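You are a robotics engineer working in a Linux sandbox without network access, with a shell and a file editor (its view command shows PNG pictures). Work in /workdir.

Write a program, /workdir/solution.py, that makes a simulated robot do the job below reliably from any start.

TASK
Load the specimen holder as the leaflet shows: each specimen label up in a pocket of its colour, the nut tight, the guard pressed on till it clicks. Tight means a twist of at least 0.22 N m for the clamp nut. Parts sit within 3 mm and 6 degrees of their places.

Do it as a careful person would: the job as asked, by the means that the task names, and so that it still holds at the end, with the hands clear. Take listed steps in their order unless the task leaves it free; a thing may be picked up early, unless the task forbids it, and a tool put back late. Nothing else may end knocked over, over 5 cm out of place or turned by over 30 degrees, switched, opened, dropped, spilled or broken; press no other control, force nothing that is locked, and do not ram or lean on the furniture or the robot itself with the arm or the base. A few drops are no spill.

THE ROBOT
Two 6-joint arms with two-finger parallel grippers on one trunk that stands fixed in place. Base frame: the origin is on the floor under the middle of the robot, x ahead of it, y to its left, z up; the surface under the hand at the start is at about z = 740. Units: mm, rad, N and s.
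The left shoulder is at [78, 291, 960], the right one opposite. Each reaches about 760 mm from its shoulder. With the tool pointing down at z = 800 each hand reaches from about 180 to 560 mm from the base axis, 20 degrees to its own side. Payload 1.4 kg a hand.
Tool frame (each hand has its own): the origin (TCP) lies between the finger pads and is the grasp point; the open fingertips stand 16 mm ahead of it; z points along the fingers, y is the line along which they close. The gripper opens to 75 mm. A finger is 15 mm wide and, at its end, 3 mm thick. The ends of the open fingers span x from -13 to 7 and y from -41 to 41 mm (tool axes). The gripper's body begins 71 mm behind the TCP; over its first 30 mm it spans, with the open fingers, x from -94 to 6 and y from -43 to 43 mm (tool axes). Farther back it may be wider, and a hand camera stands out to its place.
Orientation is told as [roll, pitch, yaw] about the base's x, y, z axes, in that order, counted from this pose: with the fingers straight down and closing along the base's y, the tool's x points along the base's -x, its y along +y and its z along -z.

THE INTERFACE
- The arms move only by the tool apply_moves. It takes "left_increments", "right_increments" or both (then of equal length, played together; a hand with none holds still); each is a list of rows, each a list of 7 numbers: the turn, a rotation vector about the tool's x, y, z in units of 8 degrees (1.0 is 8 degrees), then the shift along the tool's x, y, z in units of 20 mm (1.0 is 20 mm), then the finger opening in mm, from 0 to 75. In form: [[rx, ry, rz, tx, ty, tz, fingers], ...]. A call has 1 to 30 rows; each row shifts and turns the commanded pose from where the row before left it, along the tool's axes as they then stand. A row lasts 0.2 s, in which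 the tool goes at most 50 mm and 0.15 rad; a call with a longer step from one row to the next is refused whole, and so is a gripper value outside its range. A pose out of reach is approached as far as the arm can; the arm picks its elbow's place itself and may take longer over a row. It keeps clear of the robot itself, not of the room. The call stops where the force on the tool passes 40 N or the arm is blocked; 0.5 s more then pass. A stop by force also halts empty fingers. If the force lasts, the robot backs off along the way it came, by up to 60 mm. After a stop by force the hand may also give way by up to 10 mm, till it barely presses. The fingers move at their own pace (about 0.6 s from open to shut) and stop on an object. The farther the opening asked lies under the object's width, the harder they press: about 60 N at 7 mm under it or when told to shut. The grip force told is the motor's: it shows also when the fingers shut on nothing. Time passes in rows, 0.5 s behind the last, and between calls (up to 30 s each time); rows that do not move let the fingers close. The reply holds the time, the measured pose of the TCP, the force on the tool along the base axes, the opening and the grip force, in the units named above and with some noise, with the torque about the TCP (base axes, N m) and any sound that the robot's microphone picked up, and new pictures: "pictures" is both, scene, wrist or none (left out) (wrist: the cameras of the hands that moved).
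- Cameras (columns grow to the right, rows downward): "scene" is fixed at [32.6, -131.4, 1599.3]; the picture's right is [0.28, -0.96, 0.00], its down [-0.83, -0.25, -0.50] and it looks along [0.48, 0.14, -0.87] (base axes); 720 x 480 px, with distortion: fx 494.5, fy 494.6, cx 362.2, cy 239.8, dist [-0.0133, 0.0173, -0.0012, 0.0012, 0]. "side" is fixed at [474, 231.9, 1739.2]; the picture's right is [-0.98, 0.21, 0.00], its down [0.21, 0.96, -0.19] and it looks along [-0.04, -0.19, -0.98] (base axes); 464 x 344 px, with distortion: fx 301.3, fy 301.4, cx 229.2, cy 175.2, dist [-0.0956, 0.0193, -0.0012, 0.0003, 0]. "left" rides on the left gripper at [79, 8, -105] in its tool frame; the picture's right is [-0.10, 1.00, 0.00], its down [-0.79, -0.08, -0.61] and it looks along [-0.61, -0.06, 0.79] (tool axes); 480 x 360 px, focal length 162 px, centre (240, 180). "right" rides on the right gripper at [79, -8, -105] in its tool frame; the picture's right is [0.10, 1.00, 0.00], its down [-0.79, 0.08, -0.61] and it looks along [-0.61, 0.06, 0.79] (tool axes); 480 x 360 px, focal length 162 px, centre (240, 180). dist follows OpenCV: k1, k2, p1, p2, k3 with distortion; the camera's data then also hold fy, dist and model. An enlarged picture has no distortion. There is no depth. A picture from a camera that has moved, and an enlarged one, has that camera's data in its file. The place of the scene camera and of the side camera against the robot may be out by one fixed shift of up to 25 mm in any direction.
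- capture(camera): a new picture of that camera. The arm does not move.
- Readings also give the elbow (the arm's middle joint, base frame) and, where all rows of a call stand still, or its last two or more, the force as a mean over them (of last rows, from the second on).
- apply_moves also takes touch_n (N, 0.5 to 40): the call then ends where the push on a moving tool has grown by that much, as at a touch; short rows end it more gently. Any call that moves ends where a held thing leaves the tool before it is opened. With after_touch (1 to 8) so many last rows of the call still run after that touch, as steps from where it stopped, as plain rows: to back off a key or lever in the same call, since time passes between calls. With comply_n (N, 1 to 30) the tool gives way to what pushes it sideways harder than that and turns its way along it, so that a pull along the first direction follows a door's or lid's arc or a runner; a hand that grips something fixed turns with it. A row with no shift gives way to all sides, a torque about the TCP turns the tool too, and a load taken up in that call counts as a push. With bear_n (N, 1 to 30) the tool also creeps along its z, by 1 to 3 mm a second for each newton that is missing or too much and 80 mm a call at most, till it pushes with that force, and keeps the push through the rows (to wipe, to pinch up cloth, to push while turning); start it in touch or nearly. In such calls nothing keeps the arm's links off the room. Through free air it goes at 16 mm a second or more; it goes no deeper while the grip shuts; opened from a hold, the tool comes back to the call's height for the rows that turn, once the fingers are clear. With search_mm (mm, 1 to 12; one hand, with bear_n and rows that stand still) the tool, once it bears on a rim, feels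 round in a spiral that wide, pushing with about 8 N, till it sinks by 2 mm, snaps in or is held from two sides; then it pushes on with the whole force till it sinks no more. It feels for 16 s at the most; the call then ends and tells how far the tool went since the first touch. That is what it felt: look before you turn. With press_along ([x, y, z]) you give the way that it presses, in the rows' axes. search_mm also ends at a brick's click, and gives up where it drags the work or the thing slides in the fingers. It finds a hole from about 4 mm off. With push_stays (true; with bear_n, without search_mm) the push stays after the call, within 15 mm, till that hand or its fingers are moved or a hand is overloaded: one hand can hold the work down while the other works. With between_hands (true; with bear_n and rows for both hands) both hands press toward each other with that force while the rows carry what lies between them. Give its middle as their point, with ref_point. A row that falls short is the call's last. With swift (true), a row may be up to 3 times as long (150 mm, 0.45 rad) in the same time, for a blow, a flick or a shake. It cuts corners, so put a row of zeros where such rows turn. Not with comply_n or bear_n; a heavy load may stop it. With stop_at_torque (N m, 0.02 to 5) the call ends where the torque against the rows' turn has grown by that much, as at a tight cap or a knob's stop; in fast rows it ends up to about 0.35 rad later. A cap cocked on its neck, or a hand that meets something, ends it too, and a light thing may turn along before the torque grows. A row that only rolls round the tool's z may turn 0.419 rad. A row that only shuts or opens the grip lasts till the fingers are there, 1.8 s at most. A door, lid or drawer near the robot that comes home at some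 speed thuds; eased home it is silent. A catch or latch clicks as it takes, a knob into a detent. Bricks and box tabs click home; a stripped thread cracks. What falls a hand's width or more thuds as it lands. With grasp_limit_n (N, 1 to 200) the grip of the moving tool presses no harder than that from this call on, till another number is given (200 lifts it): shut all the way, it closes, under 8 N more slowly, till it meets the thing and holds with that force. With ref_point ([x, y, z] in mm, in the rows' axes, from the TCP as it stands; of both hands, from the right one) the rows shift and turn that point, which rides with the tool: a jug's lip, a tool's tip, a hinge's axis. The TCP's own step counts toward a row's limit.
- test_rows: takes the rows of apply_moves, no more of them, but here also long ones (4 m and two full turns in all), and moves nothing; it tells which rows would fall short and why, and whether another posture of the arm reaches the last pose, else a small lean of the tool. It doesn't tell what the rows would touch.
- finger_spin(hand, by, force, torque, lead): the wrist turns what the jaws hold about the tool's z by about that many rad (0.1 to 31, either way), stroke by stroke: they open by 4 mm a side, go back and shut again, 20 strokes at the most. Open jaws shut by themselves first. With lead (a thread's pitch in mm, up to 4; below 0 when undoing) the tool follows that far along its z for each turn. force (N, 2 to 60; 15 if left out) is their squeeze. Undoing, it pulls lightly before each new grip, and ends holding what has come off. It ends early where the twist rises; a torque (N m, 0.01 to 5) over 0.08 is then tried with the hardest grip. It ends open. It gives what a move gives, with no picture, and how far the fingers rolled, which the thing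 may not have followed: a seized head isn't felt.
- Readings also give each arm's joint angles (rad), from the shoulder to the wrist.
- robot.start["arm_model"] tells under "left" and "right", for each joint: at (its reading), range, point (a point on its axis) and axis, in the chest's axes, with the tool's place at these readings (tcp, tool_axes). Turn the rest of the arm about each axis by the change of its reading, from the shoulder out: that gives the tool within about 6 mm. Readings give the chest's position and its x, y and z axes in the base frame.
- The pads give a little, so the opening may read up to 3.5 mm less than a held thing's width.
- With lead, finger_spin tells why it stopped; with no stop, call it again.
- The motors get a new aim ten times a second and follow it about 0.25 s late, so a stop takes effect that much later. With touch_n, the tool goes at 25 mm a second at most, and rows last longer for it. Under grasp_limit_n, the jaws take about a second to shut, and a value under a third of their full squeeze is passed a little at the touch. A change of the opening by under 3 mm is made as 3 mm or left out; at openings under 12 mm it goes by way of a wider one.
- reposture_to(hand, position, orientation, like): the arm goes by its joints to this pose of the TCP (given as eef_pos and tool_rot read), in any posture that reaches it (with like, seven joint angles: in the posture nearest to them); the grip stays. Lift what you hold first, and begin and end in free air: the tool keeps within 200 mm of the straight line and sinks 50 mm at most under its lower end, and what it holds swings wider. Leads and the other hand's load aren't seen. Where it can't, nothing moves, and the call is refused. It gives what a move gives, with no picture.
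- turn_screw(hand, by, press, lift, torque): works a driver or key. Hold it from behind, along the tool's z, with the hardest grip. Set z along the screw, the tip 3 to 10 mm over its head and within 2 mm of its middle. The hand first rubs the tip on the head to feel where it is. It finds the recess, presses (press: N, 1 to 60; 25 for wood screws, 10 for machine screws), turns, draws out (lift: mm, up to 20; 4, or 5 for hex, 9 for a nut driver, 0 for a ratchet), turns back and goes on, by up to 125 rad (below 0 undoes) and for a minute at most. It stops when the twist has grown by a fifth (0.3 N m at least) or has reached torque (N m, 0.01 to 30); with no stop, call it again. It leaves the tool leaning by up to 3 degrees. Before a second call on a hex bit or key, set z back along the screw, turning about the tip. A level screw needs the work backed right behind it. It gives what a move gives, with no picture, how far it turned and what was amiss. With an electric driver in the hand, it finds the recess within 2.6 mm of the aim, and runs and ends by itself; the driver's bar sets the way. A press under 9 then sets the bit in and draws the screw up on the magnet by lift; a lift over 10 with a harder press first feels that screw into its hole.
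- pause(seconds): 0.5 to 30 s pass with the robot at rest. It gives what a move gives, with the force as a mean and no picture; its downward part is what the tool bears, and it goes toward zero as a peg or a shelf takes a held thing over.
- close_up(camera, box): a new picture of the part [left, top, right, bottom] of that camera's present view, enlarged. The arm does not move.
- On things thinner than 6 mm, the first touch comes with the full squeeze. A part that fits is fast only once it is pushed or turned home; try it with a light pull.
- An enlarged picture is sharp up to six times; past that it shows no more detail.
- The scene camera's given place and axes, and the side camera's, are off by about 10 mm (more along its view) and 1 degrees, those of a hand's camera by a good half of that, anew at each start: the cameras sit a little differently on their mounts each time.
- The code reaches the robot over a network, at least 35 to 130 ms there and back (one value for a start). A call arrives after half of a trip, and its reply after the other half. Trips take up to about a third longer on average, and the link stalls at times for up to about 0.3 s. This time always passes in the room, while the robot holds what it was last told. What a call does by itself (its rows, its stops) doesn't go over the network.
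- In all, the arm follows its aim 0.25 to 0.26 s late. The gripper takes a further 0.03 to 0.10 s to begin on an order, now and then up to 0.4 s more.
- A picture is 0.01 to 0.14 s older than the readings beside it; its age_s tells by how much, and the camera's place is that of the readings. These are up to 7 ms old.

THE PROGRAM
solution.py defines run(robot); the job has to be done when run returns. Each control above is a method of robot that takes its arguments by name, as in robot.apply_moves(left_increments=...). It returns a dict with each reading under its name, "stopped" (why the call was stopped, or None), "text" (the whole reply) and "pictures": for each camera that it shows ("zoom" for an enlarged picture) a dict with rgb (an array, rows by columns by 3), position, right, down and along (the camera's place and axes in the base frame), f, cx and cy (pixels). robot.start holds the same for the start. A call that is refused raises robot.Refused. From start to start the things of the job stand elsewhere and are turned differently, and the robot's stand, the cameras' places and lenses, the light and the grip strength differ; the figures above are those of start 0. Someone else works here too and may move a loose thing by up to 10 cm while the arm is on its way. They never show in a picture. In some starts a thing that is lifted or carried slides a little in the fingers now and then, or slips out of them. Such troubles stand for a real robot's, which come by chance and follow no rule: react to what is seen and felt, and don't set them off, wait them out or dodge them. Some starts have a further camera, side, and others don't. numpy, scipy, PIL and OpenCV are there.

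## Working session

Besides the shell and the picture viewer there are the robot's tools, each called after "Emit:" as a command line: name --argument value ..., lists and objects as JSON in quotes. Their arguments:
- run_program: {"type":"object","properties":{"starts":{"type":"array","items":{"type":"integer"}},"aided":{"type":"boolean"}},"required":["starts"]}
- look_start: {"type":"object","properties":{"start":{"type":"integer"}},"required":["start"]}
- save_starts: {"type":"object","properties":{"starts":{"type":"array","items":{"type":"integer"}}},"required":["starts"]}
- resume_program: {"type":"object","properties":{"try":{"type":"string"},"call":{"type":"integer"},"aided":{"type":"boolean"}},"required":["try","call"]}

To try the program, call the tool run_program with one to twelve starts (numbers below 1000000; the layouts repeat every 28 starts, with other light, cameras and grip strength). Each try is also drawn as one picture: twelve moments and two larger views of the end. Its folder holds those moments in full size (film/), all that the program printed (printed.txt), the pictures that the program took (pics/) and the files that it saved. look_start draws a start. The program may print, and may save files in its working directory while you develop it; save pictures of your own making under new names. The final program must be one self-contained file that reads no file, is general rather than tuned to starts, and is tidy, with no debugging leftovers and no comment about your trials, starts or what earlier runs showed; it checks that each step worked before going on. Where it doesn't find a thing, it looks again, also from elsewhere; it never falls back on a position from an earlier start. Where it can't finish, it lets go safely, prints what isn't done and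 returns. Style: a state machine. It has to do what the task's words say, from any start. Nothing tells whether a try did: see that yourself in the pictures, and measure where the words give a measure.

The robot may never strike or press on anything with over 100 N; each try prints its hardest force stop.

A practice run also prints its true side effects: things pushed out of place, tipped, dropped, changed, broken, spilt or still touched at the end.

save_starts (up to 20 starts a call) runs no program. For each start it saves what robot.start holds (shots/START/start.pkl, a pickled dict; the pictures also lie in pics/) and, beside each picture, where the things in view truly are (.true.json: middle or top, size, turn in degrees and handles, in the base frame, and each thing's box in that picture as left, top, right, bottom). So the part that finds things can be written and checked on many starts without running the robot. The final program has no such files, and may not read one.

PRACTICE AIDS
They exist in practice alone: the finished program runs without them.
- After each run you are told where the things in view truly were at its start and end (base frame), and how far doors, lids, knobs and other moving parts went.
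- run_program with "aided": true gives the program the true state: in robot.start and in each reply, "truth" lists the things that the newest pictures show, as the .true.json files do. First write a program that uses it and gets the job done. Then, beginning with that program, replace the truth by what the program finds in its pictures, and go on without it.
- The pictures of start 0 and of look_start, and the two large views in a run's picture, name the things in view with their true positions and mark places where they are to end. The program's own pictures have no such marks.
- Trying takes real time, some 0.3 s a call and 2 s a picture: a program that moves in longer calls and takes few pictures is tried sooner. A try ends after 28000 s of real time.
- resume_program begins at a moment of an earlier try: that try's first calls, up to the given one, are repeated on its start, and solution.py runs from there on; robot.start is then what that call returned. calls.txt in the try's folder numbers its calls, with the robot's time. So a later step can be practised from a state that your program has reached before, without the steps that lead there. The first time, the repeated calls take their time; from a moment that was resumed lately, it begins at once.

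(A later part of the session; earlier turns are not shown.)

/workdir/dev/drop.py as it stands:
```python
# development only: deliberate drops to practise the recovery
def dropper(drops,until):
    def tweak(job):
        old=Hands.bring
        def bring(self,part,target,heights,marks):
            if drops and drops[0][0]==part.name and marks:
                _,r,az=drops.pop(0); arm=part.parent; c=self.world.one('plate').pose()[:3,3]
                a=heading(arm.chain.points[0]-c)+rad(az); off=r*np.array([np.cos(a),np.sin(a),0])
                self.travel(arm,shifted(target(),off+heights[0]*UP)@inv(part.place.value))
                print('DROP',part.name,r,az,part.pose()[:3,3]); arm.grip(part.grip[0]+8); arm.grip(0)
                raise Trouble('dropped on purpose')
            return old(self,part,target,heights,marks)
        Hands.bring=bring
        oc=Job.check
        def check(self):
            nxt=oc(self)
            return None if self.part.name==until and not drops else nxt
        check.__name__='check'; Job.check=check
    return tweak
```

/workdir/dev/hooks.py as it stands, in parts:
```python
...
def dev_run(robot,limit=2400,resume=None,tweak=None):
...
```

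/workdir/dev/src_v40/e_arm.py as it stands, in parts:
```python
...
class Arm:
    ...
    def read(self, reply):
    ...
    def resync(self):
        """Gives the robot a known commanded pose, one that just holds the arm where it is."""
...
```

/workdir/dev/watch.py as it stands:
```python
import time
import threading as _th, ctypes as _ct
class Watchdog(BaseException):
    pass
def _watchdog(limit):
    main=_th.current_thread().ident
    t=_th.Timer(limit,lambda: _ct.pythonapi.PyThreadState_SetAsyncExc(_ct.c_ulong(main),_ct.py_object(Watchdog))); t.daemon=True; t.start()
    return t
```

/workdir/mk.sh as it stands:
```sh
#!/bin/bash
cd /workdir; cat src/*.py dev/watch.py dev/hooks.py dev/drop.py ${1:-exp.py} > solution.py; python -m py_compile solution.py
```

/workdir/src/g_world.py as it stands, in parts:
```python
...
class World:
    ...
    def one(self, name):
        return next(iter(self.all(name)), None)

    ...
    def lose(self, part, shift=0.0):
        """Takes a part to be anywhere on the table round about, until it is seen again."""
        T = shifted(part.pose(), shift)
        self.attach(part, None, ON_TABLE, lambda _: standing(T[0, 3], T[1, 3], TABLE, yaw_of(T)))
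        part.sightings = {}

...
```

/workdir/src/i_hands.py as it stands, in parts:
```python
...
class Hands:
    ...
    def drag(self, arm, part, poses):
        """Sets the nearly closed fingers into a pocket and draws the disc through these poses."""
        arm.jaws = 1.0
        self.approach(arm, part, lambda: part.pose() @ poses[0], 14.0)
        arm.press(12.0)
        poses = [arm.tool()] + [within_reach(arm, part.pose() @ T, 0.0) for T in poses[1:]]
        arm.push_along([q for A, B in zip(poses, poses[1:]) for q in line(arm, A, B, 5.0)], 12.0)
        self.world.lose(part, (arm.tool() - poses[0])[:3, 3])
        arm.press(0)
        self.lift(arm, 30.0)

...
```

View /tmp/m1.png

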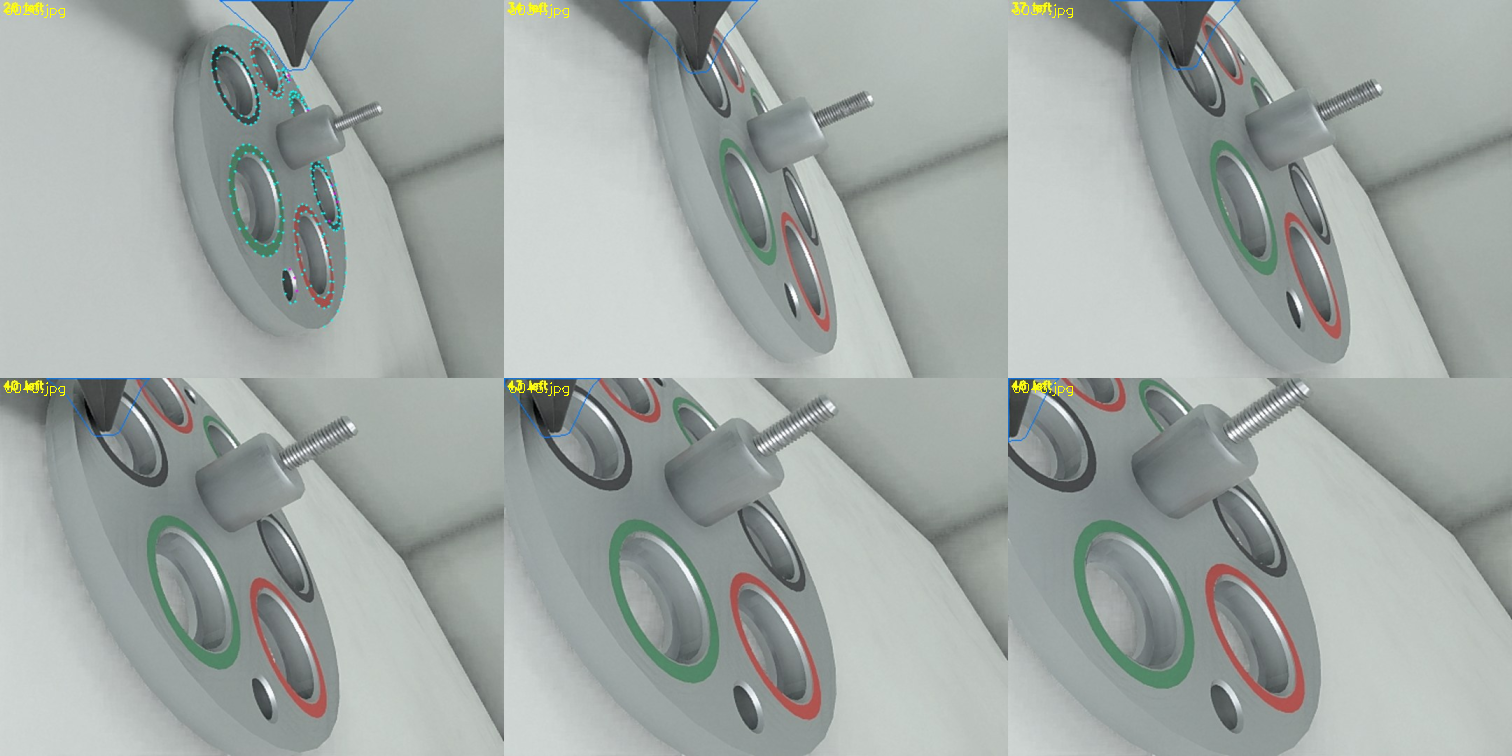

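```bash
cd /workdir && sed -i 's/arm.press(12.0)/arm.press(8.0)/; s/line(arm, A, B, 5.0)\], 12.0)/line(arm, A, B, 5.0)], 8.0)/' src/i_hands.py && cat > exp2.py <<'EOF'
def run(robot):
    def tweak(job):
        job.outdated=False; w=job.world; job.tidied=True
        for arm in w.arms.values():
            arm.read(robot.pause(seconds=0.5)); arm.resync()
        w.arms['left'].jaws=1.0
        w.lose(w.one('disc')); job.state=job.search
        dropper([],'disc')(job)
    dev_run(robot,limit=700,resume='/workdir/runs/045_start1011/ck0013.pkl',tweak=tweak)
EOF
./mk.sh exp2.py
```

```text
(no output)
```

Emit:
resume_program --try "042_start1011" --call 21 --aided true

```text
start 1011: the program ran to its end; ended at 376 s after 129 calls; force stops 0; side effects: none; picture: runs/048_start1011/film.png
truly, at the start (base frame, mm): loading plate middle [607.0, -92.0, 753.0], turned 47.0 degrees; holder disc middle [792.0, 133.0, 774.0], turned -44.0 degrees; black specimen middle [351.0, -278.0, 752.0], turned -8.0 degrees; green specimen middle [444.0, -49.0, 752.0], turned -1.0 degrees; red specimen middle [530.0, -199.0, 752.0], turned -120.0 degrees; black specimen middle [463.0, -175.0, 752.0], turned -171.0 degrees; green specimen middle [263.0, -169.0, 752.0], turned -179.0 degrees; red specimen middle [359.0, -190.0, 752.0], turned 120.0 degrees; pressure plate middle [573.0, 154.0, 749.0], turned 146.0 degrees; clamp nut middle [425.0, 23.0, 747.0], turned 148.0 degrees; thread guard middle [363.0, -48.0, 750.0], turned 6.0 degrees; black plug middle [241.0, -274.0, 747.0], turned 45.0 degrees; blue plug middle [257.0, -332.0, 747.0], turned 45.0 degrees; red plug middle [182.0, -186.0, 747.0], turned 45.0 degrees; rectifier middle [346.0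, -467.0, 791.0], turned -135.0 degrees; hull cell middle [187.0, -598.0, 811.0], turned -135.0 degrees
truly, at the end (base frame, mm): loading plate middle [607.0, -92.0, 753.0], turned 47.0 degrees; holder disc middle [607.0, -92.0, 791.0], turned -132.0 degrees; black specimen middle [351.0, -278.0, 752.0], turned -8.0 degrees; green specimen middle [389.0, -152.0, 752.0], turned -11.0 degrees; red specimen middle [530.0, -199.0, 752.0], turned -120.0 degrees; black specimen middle [463.0, -175.0, 752.0], turned -171.0 degrees; green specimen middle [263.0, -169.0, 752.0], turned -179.0 degrees; red specimen middle [359.0, -190.0, 752.0], turned 120.0 degrees; pressure plate middle [573.0, 154.0, 749.0], turned 146.0 degrees; clamp nut middle [331.0, -106.0, 747.0], turned 148.0 degrees; thread guard middle [363.0, -48.0, 750.0], turned 6.0 degrees; leaflet middle [758.0, -279.0, 873.0], turned -139.0 degrees; black plug middle [241.0, -274.0, 747.0], turned 45.0 degrees; blue plug middle [257.0, -332.0, 747.0], turned 45.0 degrees
Not done: black, black, green, green, red, red, pressure plate, nut, guard, tightening the nut
calls 140 t 376 cpu 59
```

```bash
cd /workdir/runs/048_start1011 && grep -v "^PART\|: sup" log.txt | cut -c1-170
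```

```text
== search [15] t 66
== search [15] t 66
== search [17] t 66
== search [19] t 74
pins [[0.0, 1.94]] missing []
== drag [19] t 74
PICK drag [811.2  64.2] left 11 poses tilt 65
  [27] settle [ 6.3 -1.6 20.4] 2.5deg -> [ 0.5  0.5 -1.5] 0.3deg in 2
  [31] settle [ 0.6  0.4 12.8] 0.1deg -> [-0.6  1.2  0.6] 0.7deg in 3
  [32] stopped: stopped in row 5 (left hand): the arm was blocked (hand on something outside); the command
  [33] press 8.0: dz 0.7 F [ 7.5 -1.1 -2.8]
  [36] stopped: stopped in row 13 (left hand): the arm was blocked (hand on something outside); the comman
== search [39] t 128
== search [41] t 130
== search [44] t 137
== drag [44] t 137
PICK drag [747.2  91.7] left 6 poses tilt 48
  [48] settle [-0.3 -1.7  0.7] 0.4deg
  [51] settle [-2.9 -0.5 -2.1] 0.6deg -> [-0.7 -0.9 -1.2] 0.1deg in 2
  [52] press 8.0: dz -4.3 F [0.3 0.3 5.5]
== search [56] t 172
== search [58] t 174
== search [61] t 181
== make_room [61] t 181
PICK nut [433.4  20.2] right grip (41, 2.5) tilt 15 az 40 cost 0.9 final False t 181
  [66] settle [ 2.9 -3.  -1.5] 0.5deg -> [ 0.5 -1.3 -2.4] 0.4deg in 1
  [67] settle [-1.  -0.4 -0.4] 0.3deg
== set_down [68] t 208
  [72] settle [-0.6  1.7 -0.8] 0.5deg -> [-0.2  0.2 -1.2] 0.3deg in 1
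  [73] pressed (2.0,): off [-1.2 -0.7  0.3] lean 0.4 F [0.1 0.5 8. ]
== make_room [77] t 225
PICK green [452.7 -52.7] right grip (30, 12.5) tilt 10 az 40 cost 0.4 final False t 225
  [81] settle [-0.7 -1.2 -0.6] 0.3deg
  [84] settle [-1.1 -1.2 -0.3] 0.1deg -> [ 0.1  0.1 -1.8] 0.5deg in 2
== set_down [85] t 253
  [92] settle [0.9 2.3 1.9] 0.1deg -> [-0.3 -0.8 -0. ] 0.1deg in 4
  [93] pressed (2.0,): off [-2.9 -2.  -1.2] lean 0.2 F [-0.4  0.1  4.7]
PICK disc [717.3  94.5] left grip (8, 53) tilt 58 az 340 cost 29.6 final False t 274
  [102] settle [ 1.1  2.3 -0.8] 0.3deg
  [103] settle [ 0.1  0.1 -0.4] 0.3deg
== set_down [104] t 295
  [108] settle [-0.   1.2  1.6] 0.4deg -> [0.3 0.6 1.7] 0.5deg in 1
  [109] pressed (2.0,): off [-0.7  0.3 -0.4] lean 0.2 F [-7.2  2.5 -0.3]
PICK disc [474.3  10.3] right grip (26, 22) tilt 30 az 60 cost 3.4 final True t 314
  [119] settle [-0.2 -0.8 -1.6] 0.3deg
  [120] settle [-0.4 -0.   0.3] 0.3deg
  [129] settle [ 0.  -2.9  0.8] 0.3deg -> [ 0.4 -1.6 -2.3] 0.5deg in 4
  [130] pressed (): off [0.5 0.7 8.5] lean 0.4 F [3.9 1.2 3.4]
  [131] pressed (): off [0.6 1.4 7. ] lean 0.5 F [-2.2 -0.9  0.4]
  [132] pressed (): off [0.9 3.3 8.7] lean 0.5 F [1.4 1.  2. ]
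  [133] pressed (): off [1.6 3.5 7.3] lean 0.5 F [3.5 2.4 3. ]
  [134] pressed (): off [-0.1  1.6  3.8] lean 0.0 F [-0.7  0.5 -1.8]
  [135] pressed (4.0,): off [0.1 0.4 1. ] lean 0.1 F [1.3 1.4 2.9]
  seated disc [-0.2 -0.1  0.6] 0.2
Not done: black, black, green, green, red, red, pressure plate, nut, guard, tightening the nut
```

```bash
cd /workdir; ls; cat mkfinal.sh mk.sh; wc -l src/*.py; awk 'length>120' src/*.py
```

```text
__pycache__
dev
exp.py
exp2.py
mk.sh
mkfinal.sh
pics
runs
shots
solution.py
src
start0
tools
#!/bin/bash
cd /workdir; cat src/*.py > solution.py; python -m py_compile solution.py
#!/bin/bash
cd /workdir; cat src/*.py dev/watch.py dev/hooks.py dev/drop.py ${1:-exp.py} > solution.py; python -m py_compile solution.py
   104 src/a_geometry.py
    74 src/b_belief.py
   241 src/c_vision.py
   141 src/d_parts.py
   277 src/e_arm.py
   137 src/f_spot.py
   333 src/g_world.py
   299 src/h_plan.py
   195 src/i_hands.py
   363 src/j_job.py
  2164 total
```

```bash
cd /workdir; cat src/j_job.py
```

```text
# ----------------------------------------------------------------------------
# The job, as a state machine: each state is a method that returns the next one
# ----------------------------------------------------------------------------

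SCREWING_GRIP, PITCH, NUT_SEAT = (41, 4.0), 1.25, 46.0
TWIST = 0.4     # N m over what the wrist reads while the nut runs free; 0.22 is asked


class Seat:
    """Where a part belongs on its base. It comes in from hover mm above that place and begins to mate
    entry mm above it, if it is no more than play mm aside."""

    def __init__(self, name, base, place, hover, entry, play):
        self.name, self.base, self.place, self.hover, self.entry, self.play = name, base, place, hover, entry, play
        self.part = None


def leaflet():
    return [Seat("disc", "plate", (0, 0, 16.5), 35, 9.5, 1.2),
            *[Seat(colour, "disc", (*centre, 3), 40, 9, 1.6) for colour, centre in POCKETS],
            Seat("pressure plate", "disc", (0, 0, 27), 55, 15, 0.8),
            Seat("nut", "disc", (0, 0, 53), 35, 15, 0.8),
            Seat("guard", "disc", (0, 0, 60), 28, 8, 0.8)]


class Job:
    def __init__(self, robot):
        self.world = World(robot)
        self.hands, self.seats = Hands(self.world), leaflet()
        self.seat, self.part, self.move, self.arm = None, None, None, None
        self.troubles, self.searches, self.tidied, self.outdated = 0, 0, False, False
        self.stroke, self.turns, self.twists, self.tight = None, 0.0, [0.15], False
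        self.state = self.survey

    def run(self):
        """Steps through the states. Whatever goes wrong in one, the hand is made safe and the job looked over."""
        for _ in range(1500):
            try:
                self.state = self.state()
            except Exception as trouble:
                print("Trouble:", trouble)
                self.troubles += 1
                self.state = self.recover if self.troubles < 12 else self.abandon if self.troubles < 14 else None
            if self.state is None:
                break
        left = [seat.name for seat in self.seats if seat.part is None] + ([] if self.tight else ["tightening the nut"])
        print("Not done: " + ", ".join(left) if left else "The holder is loaded.")

    def target(self, seat):
        base = self.world.one(seat.base)
        return base.pose() @ standing(*seat.place, base.pin_yaw)

    def marks(self):
        """The parts by which to aim: the topmost wide ones of the holder, down to the plate."""
        stack = [seat.part for seat in self.seats[::-1] if seat.part and seat.name not in TINT]
        return stack + [self.world.one("plate")]

    def survey(self):
        for arm in self.world.arms.values():
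            arm.resync()
        self.hands.scan_from_above()
        for arm in self.world.arms.values():
            self.hands.scan_with(arm)
        return self.search

    def search(self):
        """Looks from one place after another, for as long as a part is missing."""
        hands, arms = self.hands, list(self.world.arms.values())
        looks = [lambda: self.arm and hands.scan_near(self.arm), hands.scan_from_above]
        for how in ((380, 0.0, 0.3), (300, 0.5, 0.0), (300, -0.5, 0.0), (500, 0.0, 0.6), (200, 0.0, -0.2)):
            looks += [lambda arm=arm, how=how: hands.scan_with(arm, *how) for arm in arms]
        looks.insert(4, lambda: hands.scan_from_above(enlarged=True))
        if self.searches == len(looks) or not self.world.missing():
            self.searches = 0
            return self.take_stock
        self.searches += 1
        looks[self.searches - 1]()
        return self.search

    def take_stock(self):
        """A seated part that was lost from sight stays ticked off only if it has been found on its seat again."""
        for seat in self.seats:
            part, base = seat.part, self.world.one(seat.base)
            if part and part.parent is None:
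                if base and part.sightings and norm((self.target(seat) - part.pose())[:3, 3] * [1, 1, 0.5]) < 9:
                    self.world.attach(part, base, SLID)
                else:
                    seat.part, self.turns = None, 0.0
        return self.choose

    def open_seats(self):
        """The empty seats of the leaflet's next step."""
        seats = [seat for seat in self.seats if seat.part is None]
        return [seat for seat in seats if seat.name == seats[0].name]

    def choose(self):
        """Picks the leaflet's next step, and the part for it."""
        seats = self.open_seats()
        if not seats:
            return self.finish
        if self.part and self.part.held:
            return self.place if self.troubles % 3 and self.world.one("plate") else self.put_back
        if seats[0].name == "guard" and not self.tight:
            return self.reach_nut
        parts = [part for part in self.world.all(seats[0].name) if part not in [seat.part for seat in self.seats]]
        if not parts or not self.world.one("plate"):
            print("Cannot find:", ", ".join(self.world.missing()))
            return self.finish
        self.part = parts[0]
        return self.plan if self.tidied else self.tidy

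    def tidy(self):
        """Fetches a part from behind the plate, if the holder would later bar the way to it."""
        for part in self.world.small_parts() if self.troubles < 5 else ():
            planner = Planner(self.world, part, loaded=True)
            if planner.hemmed_in() and self.put_aside(planner):
                return self.pick
        self.tidied, self.troubles = True, 0
        return self.choose

    def put_aside(self, planner):
        """Takes on the move of the planner's part to a free place, if there is such a move."""
        move = planner.relay(planner.picking, Move(np.inf))
        if move.arm is None or planner.part.detours > 1:
            return False
        self.part, self.move = planner.part, move
        return True

    def plan(self):
        part, seats, planner = self.part, self.open_seats(), Planner(self.world, self.part)
        if part.name == "disc" and planner.picking(planner.source) > 14 and part.detours < 3:
            arm, poses = planner.drag()
            if poses:
                self.arm, self.move = arm, poses
                return self.drag
        self.move = planner.plan([self.target(seat) for seat in seats], 6 + 4 * part.detours)
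        if self.move.arm is None:
            print(f"The {part.name} is out of reach.")
            return self.finish
        self.seat = min(seats, key=lambda seat: norm((self.target(seat) - self.move.target)[:3, 3]))
        return self.make_room if part.name == "disc" and self.move.cost > 30 else self.pick

    def make_room(self):
        """Clears a place for the disc, if it gets to the plate far more easily by way of that place."""
        disc, small, target = self.part, self.world.small_parts(), self.target(self.seat)

        def in_the_way(stop):
            return [part for part in small if norm((part.pose() - stop)[:2, 3]) < DISC_RADIUS + part.kind.radius + 18]

        def onward(stop):
            return 6 + 4 * (disc.detours + len(in_the_way(stop))) + bare.direct(stop, target).cost

        bare = Planner(self.world, disc, gone=small)
        better = bare.relay(onward, self.move)
        for part in in_the_way(better.target) if better is not self.move else ():
            planner = Planner(self.world, part, loaded=True)
            planner.after.keep_free(better.target, DISC_RADIUS + 15)
            if self.put_aside(planner):
                break
        return self.pick

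    def drag(self):
        self.hands.drag(self.arm, self.part, self.move)
        self.part.detours += 1
        return self.search

    def pick(self):
        self.arm, kind = self.move.arm, self.part.kind
        self.part.failed_moves.append(self.move)
        self.hands.reach_for(self.part, self.move)
        if self.part.kind is not kind:
            raise Trouble(f"the {self.part.name} lies the other way up")
        self.hands.grasp(self.arm, self.part, self.move.grip)
        self.part.failed_moves.pop()
        return self.place

    def place(self):
        return {"seat": self.insert, "rest": self.set_down, "rim": self.turn_over}[self.move.to]

    def turn_over(self):
        """Stands the upturned nut on its rim, and takes it anew from the side that belongs up."""
        nut, arm, move = self.part, self.arm, self.move
        self.hands.bring(nut, lambda: move.target, (25, 6), [])
        self.hands.bear_down(nut, move.target, 1.0)
        self.world.attach(nut, None, 0.3 * NUDGE, lambda T: turned(T, np.pi * T[:3, 0], carry(T, 7 * UP)))
        nut.kind, move.to = KINDS["nut"], "rest"
        self.hands.open_fingers(arm, nut.grip[0])
        goal = hold_pose(nut.pose(), nut.kind.grips[0], FLIP_TILTS[1], move.azimuth)
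        self.hands.travel(arm, shifted(goal, 35 * UP))
        self.hands.descend(arm, nut, goal, 35.0)
        self.hands.grasp(arm, nut, nut.kind.grips[0])
        return self.put_back

    def set_down(self):
        """Puts the part on a free place. If something has come to lie there, it goes back to where it was."""
        part, move = self.part, self.move
        target = move.target @ self.hands.best_turn(part, move.target)
        self.hands.bring(part, lambda: target, (35, 8), [])
        if self.hands.bear_down(part, target, 2.0)[2] > 5.0 and not self.outdated:
            move.target, self.outdated = move.source, True
            raise Trouble(f"something lies where the {part.name} was to be put")
        self.hands.let_go(part, None)
        self.hands.withdraw(self.arm, part)
        part.detours += 1
        if self.troubles >= 8 or part.detours >= 8:
            return self.finish
        return self.look_anew if self.outdated else self.choose

    def look_anew(self):
        for part in self.world.small_parts():
            if part.parent is None:
                self.world.lose(part)
        self.outdated = False
        return self.search

    def put_back(self):
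        """Chooses a free place for the held part."""
        room, part = Room(self.world), self.part
        places = room.free_places(part.kind.radius, part.pose()[:3, 3], 8) + [self.move.source[:3, 3]]
        hand, turns = hand_points(part.grip[0] + 10), [standing(0, 0, 0, yaw) for yaw in AZIMUTHS]
        self.move.target = min((pose(position=place) @ turn for place in places for turn in turns),
                               key=lambda T: room.strain(self.arm, T @ inv(part.place.value), hand, 2.0))
        self.move.to = "rest"
        return self.set_down

    def insert(self):
        """Finds the seat by sight and by feel. A part that cannot be made out in the fingers gets a second look."""
        hands, part, seat = self.hands, self.part, self.seat
        turn = hands.best_turn(part, self.target(seat))
        if not hands.bring(part, lambda: self.target(seat) @ turn, (seat.hover, seat.entry + 4), self.marks()):
            self.world.belief.loosen(part.place, NUDGE)
            if not self.troubles:
                raise Trouble(f"the {part.name} is not held as it should be")
        self.arm.sounds.clear()
        mouth = shifted(self.target(seat), seat.entry * UP) @ turn
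        hands.feel_in(part, mouth, seat.play, taps=min(6 + 4 * self.troubles, 16))
        return self.press_guard if part.name == "guard" else self.push_home

    def push_home(self):
        part, target = self.part, self.target(self.seat)
        if self.hands.bear_down(part, shifted(part.pose(), (target - part.pose())[2, 3] * UP), 4.0)[2] > 3.0:
            raise Trouble(f"the {part.name} does not go home")
        return self.release

    def press_guard(self):
        """Presses harder and harder, until the guard clicks."""
        for force in (10, 16, 21, 26, 31):
            self.arm.press(force)
            if self.arm.sounds:
                return self.release
            self.hands.check_grip(self.arm, self.part.grip[0])
        raise Trouble("the guard does not click")

    def release(self):
        self.hands.let_go(self.part, self.world.one(self.seat.base), self.seat.place)
        self.hands.withdraw(self.arm, self.part)
        return self.check

    def check(self):
        part, seat = self.part, self.seat
        if part not in self.hands.observe(self.arm, [self.marks()[0], part]):
            self.world.lose(part)
            raise Trouble(f"the {part.name} is not in its place")
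        if norm(part.place.value[:3, 3] - seat.place) > 3.0 or lean_of(part.place.value) > rad(5):
            raise Trouble(f"the {part.name} does not sit right")
        seat.part, self.troubles = part, 0
        return self.choose

    def reach_nut(self):
        """Chooses the arm and the stroke with which to screw the nut down, and takes the open fingers there."""
        self.part = nut = self.world.one("nut")
        room = Room(self.world)
        strokes = [room.stroke(arm, nut.pose(), SCREWING_GRIP) for arm in self.world.arms.values()]
        self.stroke = max(strokes, key=lambda stroke: stroke.worth)
        if not len(self.stroke.azimuths):
            raise Trouble("the nut cannot be turned where it is")
        self.arm = self.stroke.arm
        self.hands.reach_for(nut, Move(0.0, self.arm, SCREWING_GRIP, self.stroke.tilt, self.stroke.azimuths[0]))
        return self.turn_nut

    def turn_nut(self):
        """Turns the nut through one stroke. Near its seat it goes a little at a time and reads the twist."""
        nut, arm, azimuths = self.part, self.arm, self.stroke.azimuths
        arm.grip(0)
        self.hands.check_grip(arm, SCREWING_GRIP[0])
        start, centre = arm.tool(), nut.pose()[:3, 3]
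        path = joints_for(arm, [turned(start, (azimuth - azimuths[0]) * UP, centre) for azimuth in azimuths])
        near = nut.place.value[2, 3] - PITCH * np.ptp(azimuths) / (2 * np.pi) < NUT_SEAT + 1.0
        for piece in np.array_split(path, len(path) // 2 if near else 1):
            stopped = arm.push_along(piece, 2.0, stop_at_torque=2 * TWIST)
            if stopped and "torque" not in stopped:
                raise Trouble(f"the {arm.hand} arm was stopped: {stopped}")
            twist = arm.reply[arm.hand + "_wrist_torque"][2]
            self.hands.check_grip(arm, SCREWING_GRIP[0])
            resists = bool(stopped) or twist > np.median(self.twists) + TWIST
            if resists:
                break
            self.twists.append(twist)
        turns = ((heading(start[:3, 1]) - heading(arm.tool()[:3, 1]) + 0.5) % (2 * np.pi) - 0.5) / (2 * np.pi)
        self.turns += max(turns, 0.05)
        height = max(nut.place.value[2, 3] - PITCH * turns, NUT_SEAT)
        sigmas = [0.005, 0.005, 0.02, 0.2, 0.2, 0.8]
        self.world.attach(nut, nut.parent, sigmas, lambda T: standing(*T[:2, 3], height, yaw_of(T)))
        self.hands.open_fingers(arm, SCREWING_GRIP[0])
        return self.check_nut if resists else self.swing_back

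    def swing_back(self):
        nut, arm, stroke = self.part, self.arm, self.stroke
        if self.turns > 14:
            print("The nut does not get tight.")
            return self.finish
        poses = [hold_pose(nut.pose(), SCREWING_GRIP, stroke.tilt, x) for x in stroke.azimuths[-2::-1]]
        arm.follow(joints_for(arm, poses))
        if not self.hands.observe(arm, [self.marks()[1], nut], 5.0):
            raise Trouble("the nut is not where it was")
        goal = hold_pose(nut.pose(), SCREWING_GRIP, stroke.tilt, stroke.azimuths[0])
        if norm(arm.settle(within_reach(arm, goal, 0.0), GRASP_POINT, across=1.5, upward=2.0, turn=0.035)) > 4.5:
            raise Trouble("the fingers do not come round the nut")
        return self.turn_nut

    def check_nut(self):
        nut = self.part
        self.hands.withdraw(self.arm, nut)
        seen = nut in self.hands.observe(self.arm, [self.marks()[1], nut])
        if not seen or nut.place.value[2, 3] > NUT_SEAT + min(1.2 + 0.6 * self.troubles, 3.0):
            raise Trouble("the nut resists, but it is not down on the pressure plate")
        self.tight, self.troubles = True, 0
        return self.choose

    def recover(self):
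        """Takes the push off the hand, finds out whether it still holds its part, and lifts it clear."""
        arm = self.arm
        if arm:
            part = self.hands.held_by(arm)
            if part and arm.opening < part.grip[0] - 5:
                self.world.lose(part)
                part, arm.load = None, 0.0
            arm.resync()
            if not part and arm.jaws == 0:
                arm.grip(self.part.kind.grips[0][0] + SPARE_OPENING)
            self.hands.lift(arm, float(np.clip(TABLE + 130 - arm.tool()[2, 3], 5, 30)))
        return self.search if self.troubles < 8 else self.finish

    def finish(self):
        if self.part and self.part.held:
            return self.put_back
        self.hands.make_way_for(None)
        return None

    def abandon(self):
        """The last resort: lowers what the hand holds until it rests on something, and lets go."""
        arm = self.arm
        if arm and self.hands.held_by(arm):
            arm.resync()
            down = within_reach(arm, shifted(arm.tool(), (TABLE - self.part.pose()[2, 3]) * UP), 0.0)
            arm.push_along(line(arm, arm.tool(), down, 4.0), 0.0, touch_n=8.0)
            self.hands.let_go(self.part, None)
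            self.hands.withdraw(arm, self.part)
        return None


def run(robot):
    Job(robot).run()
```

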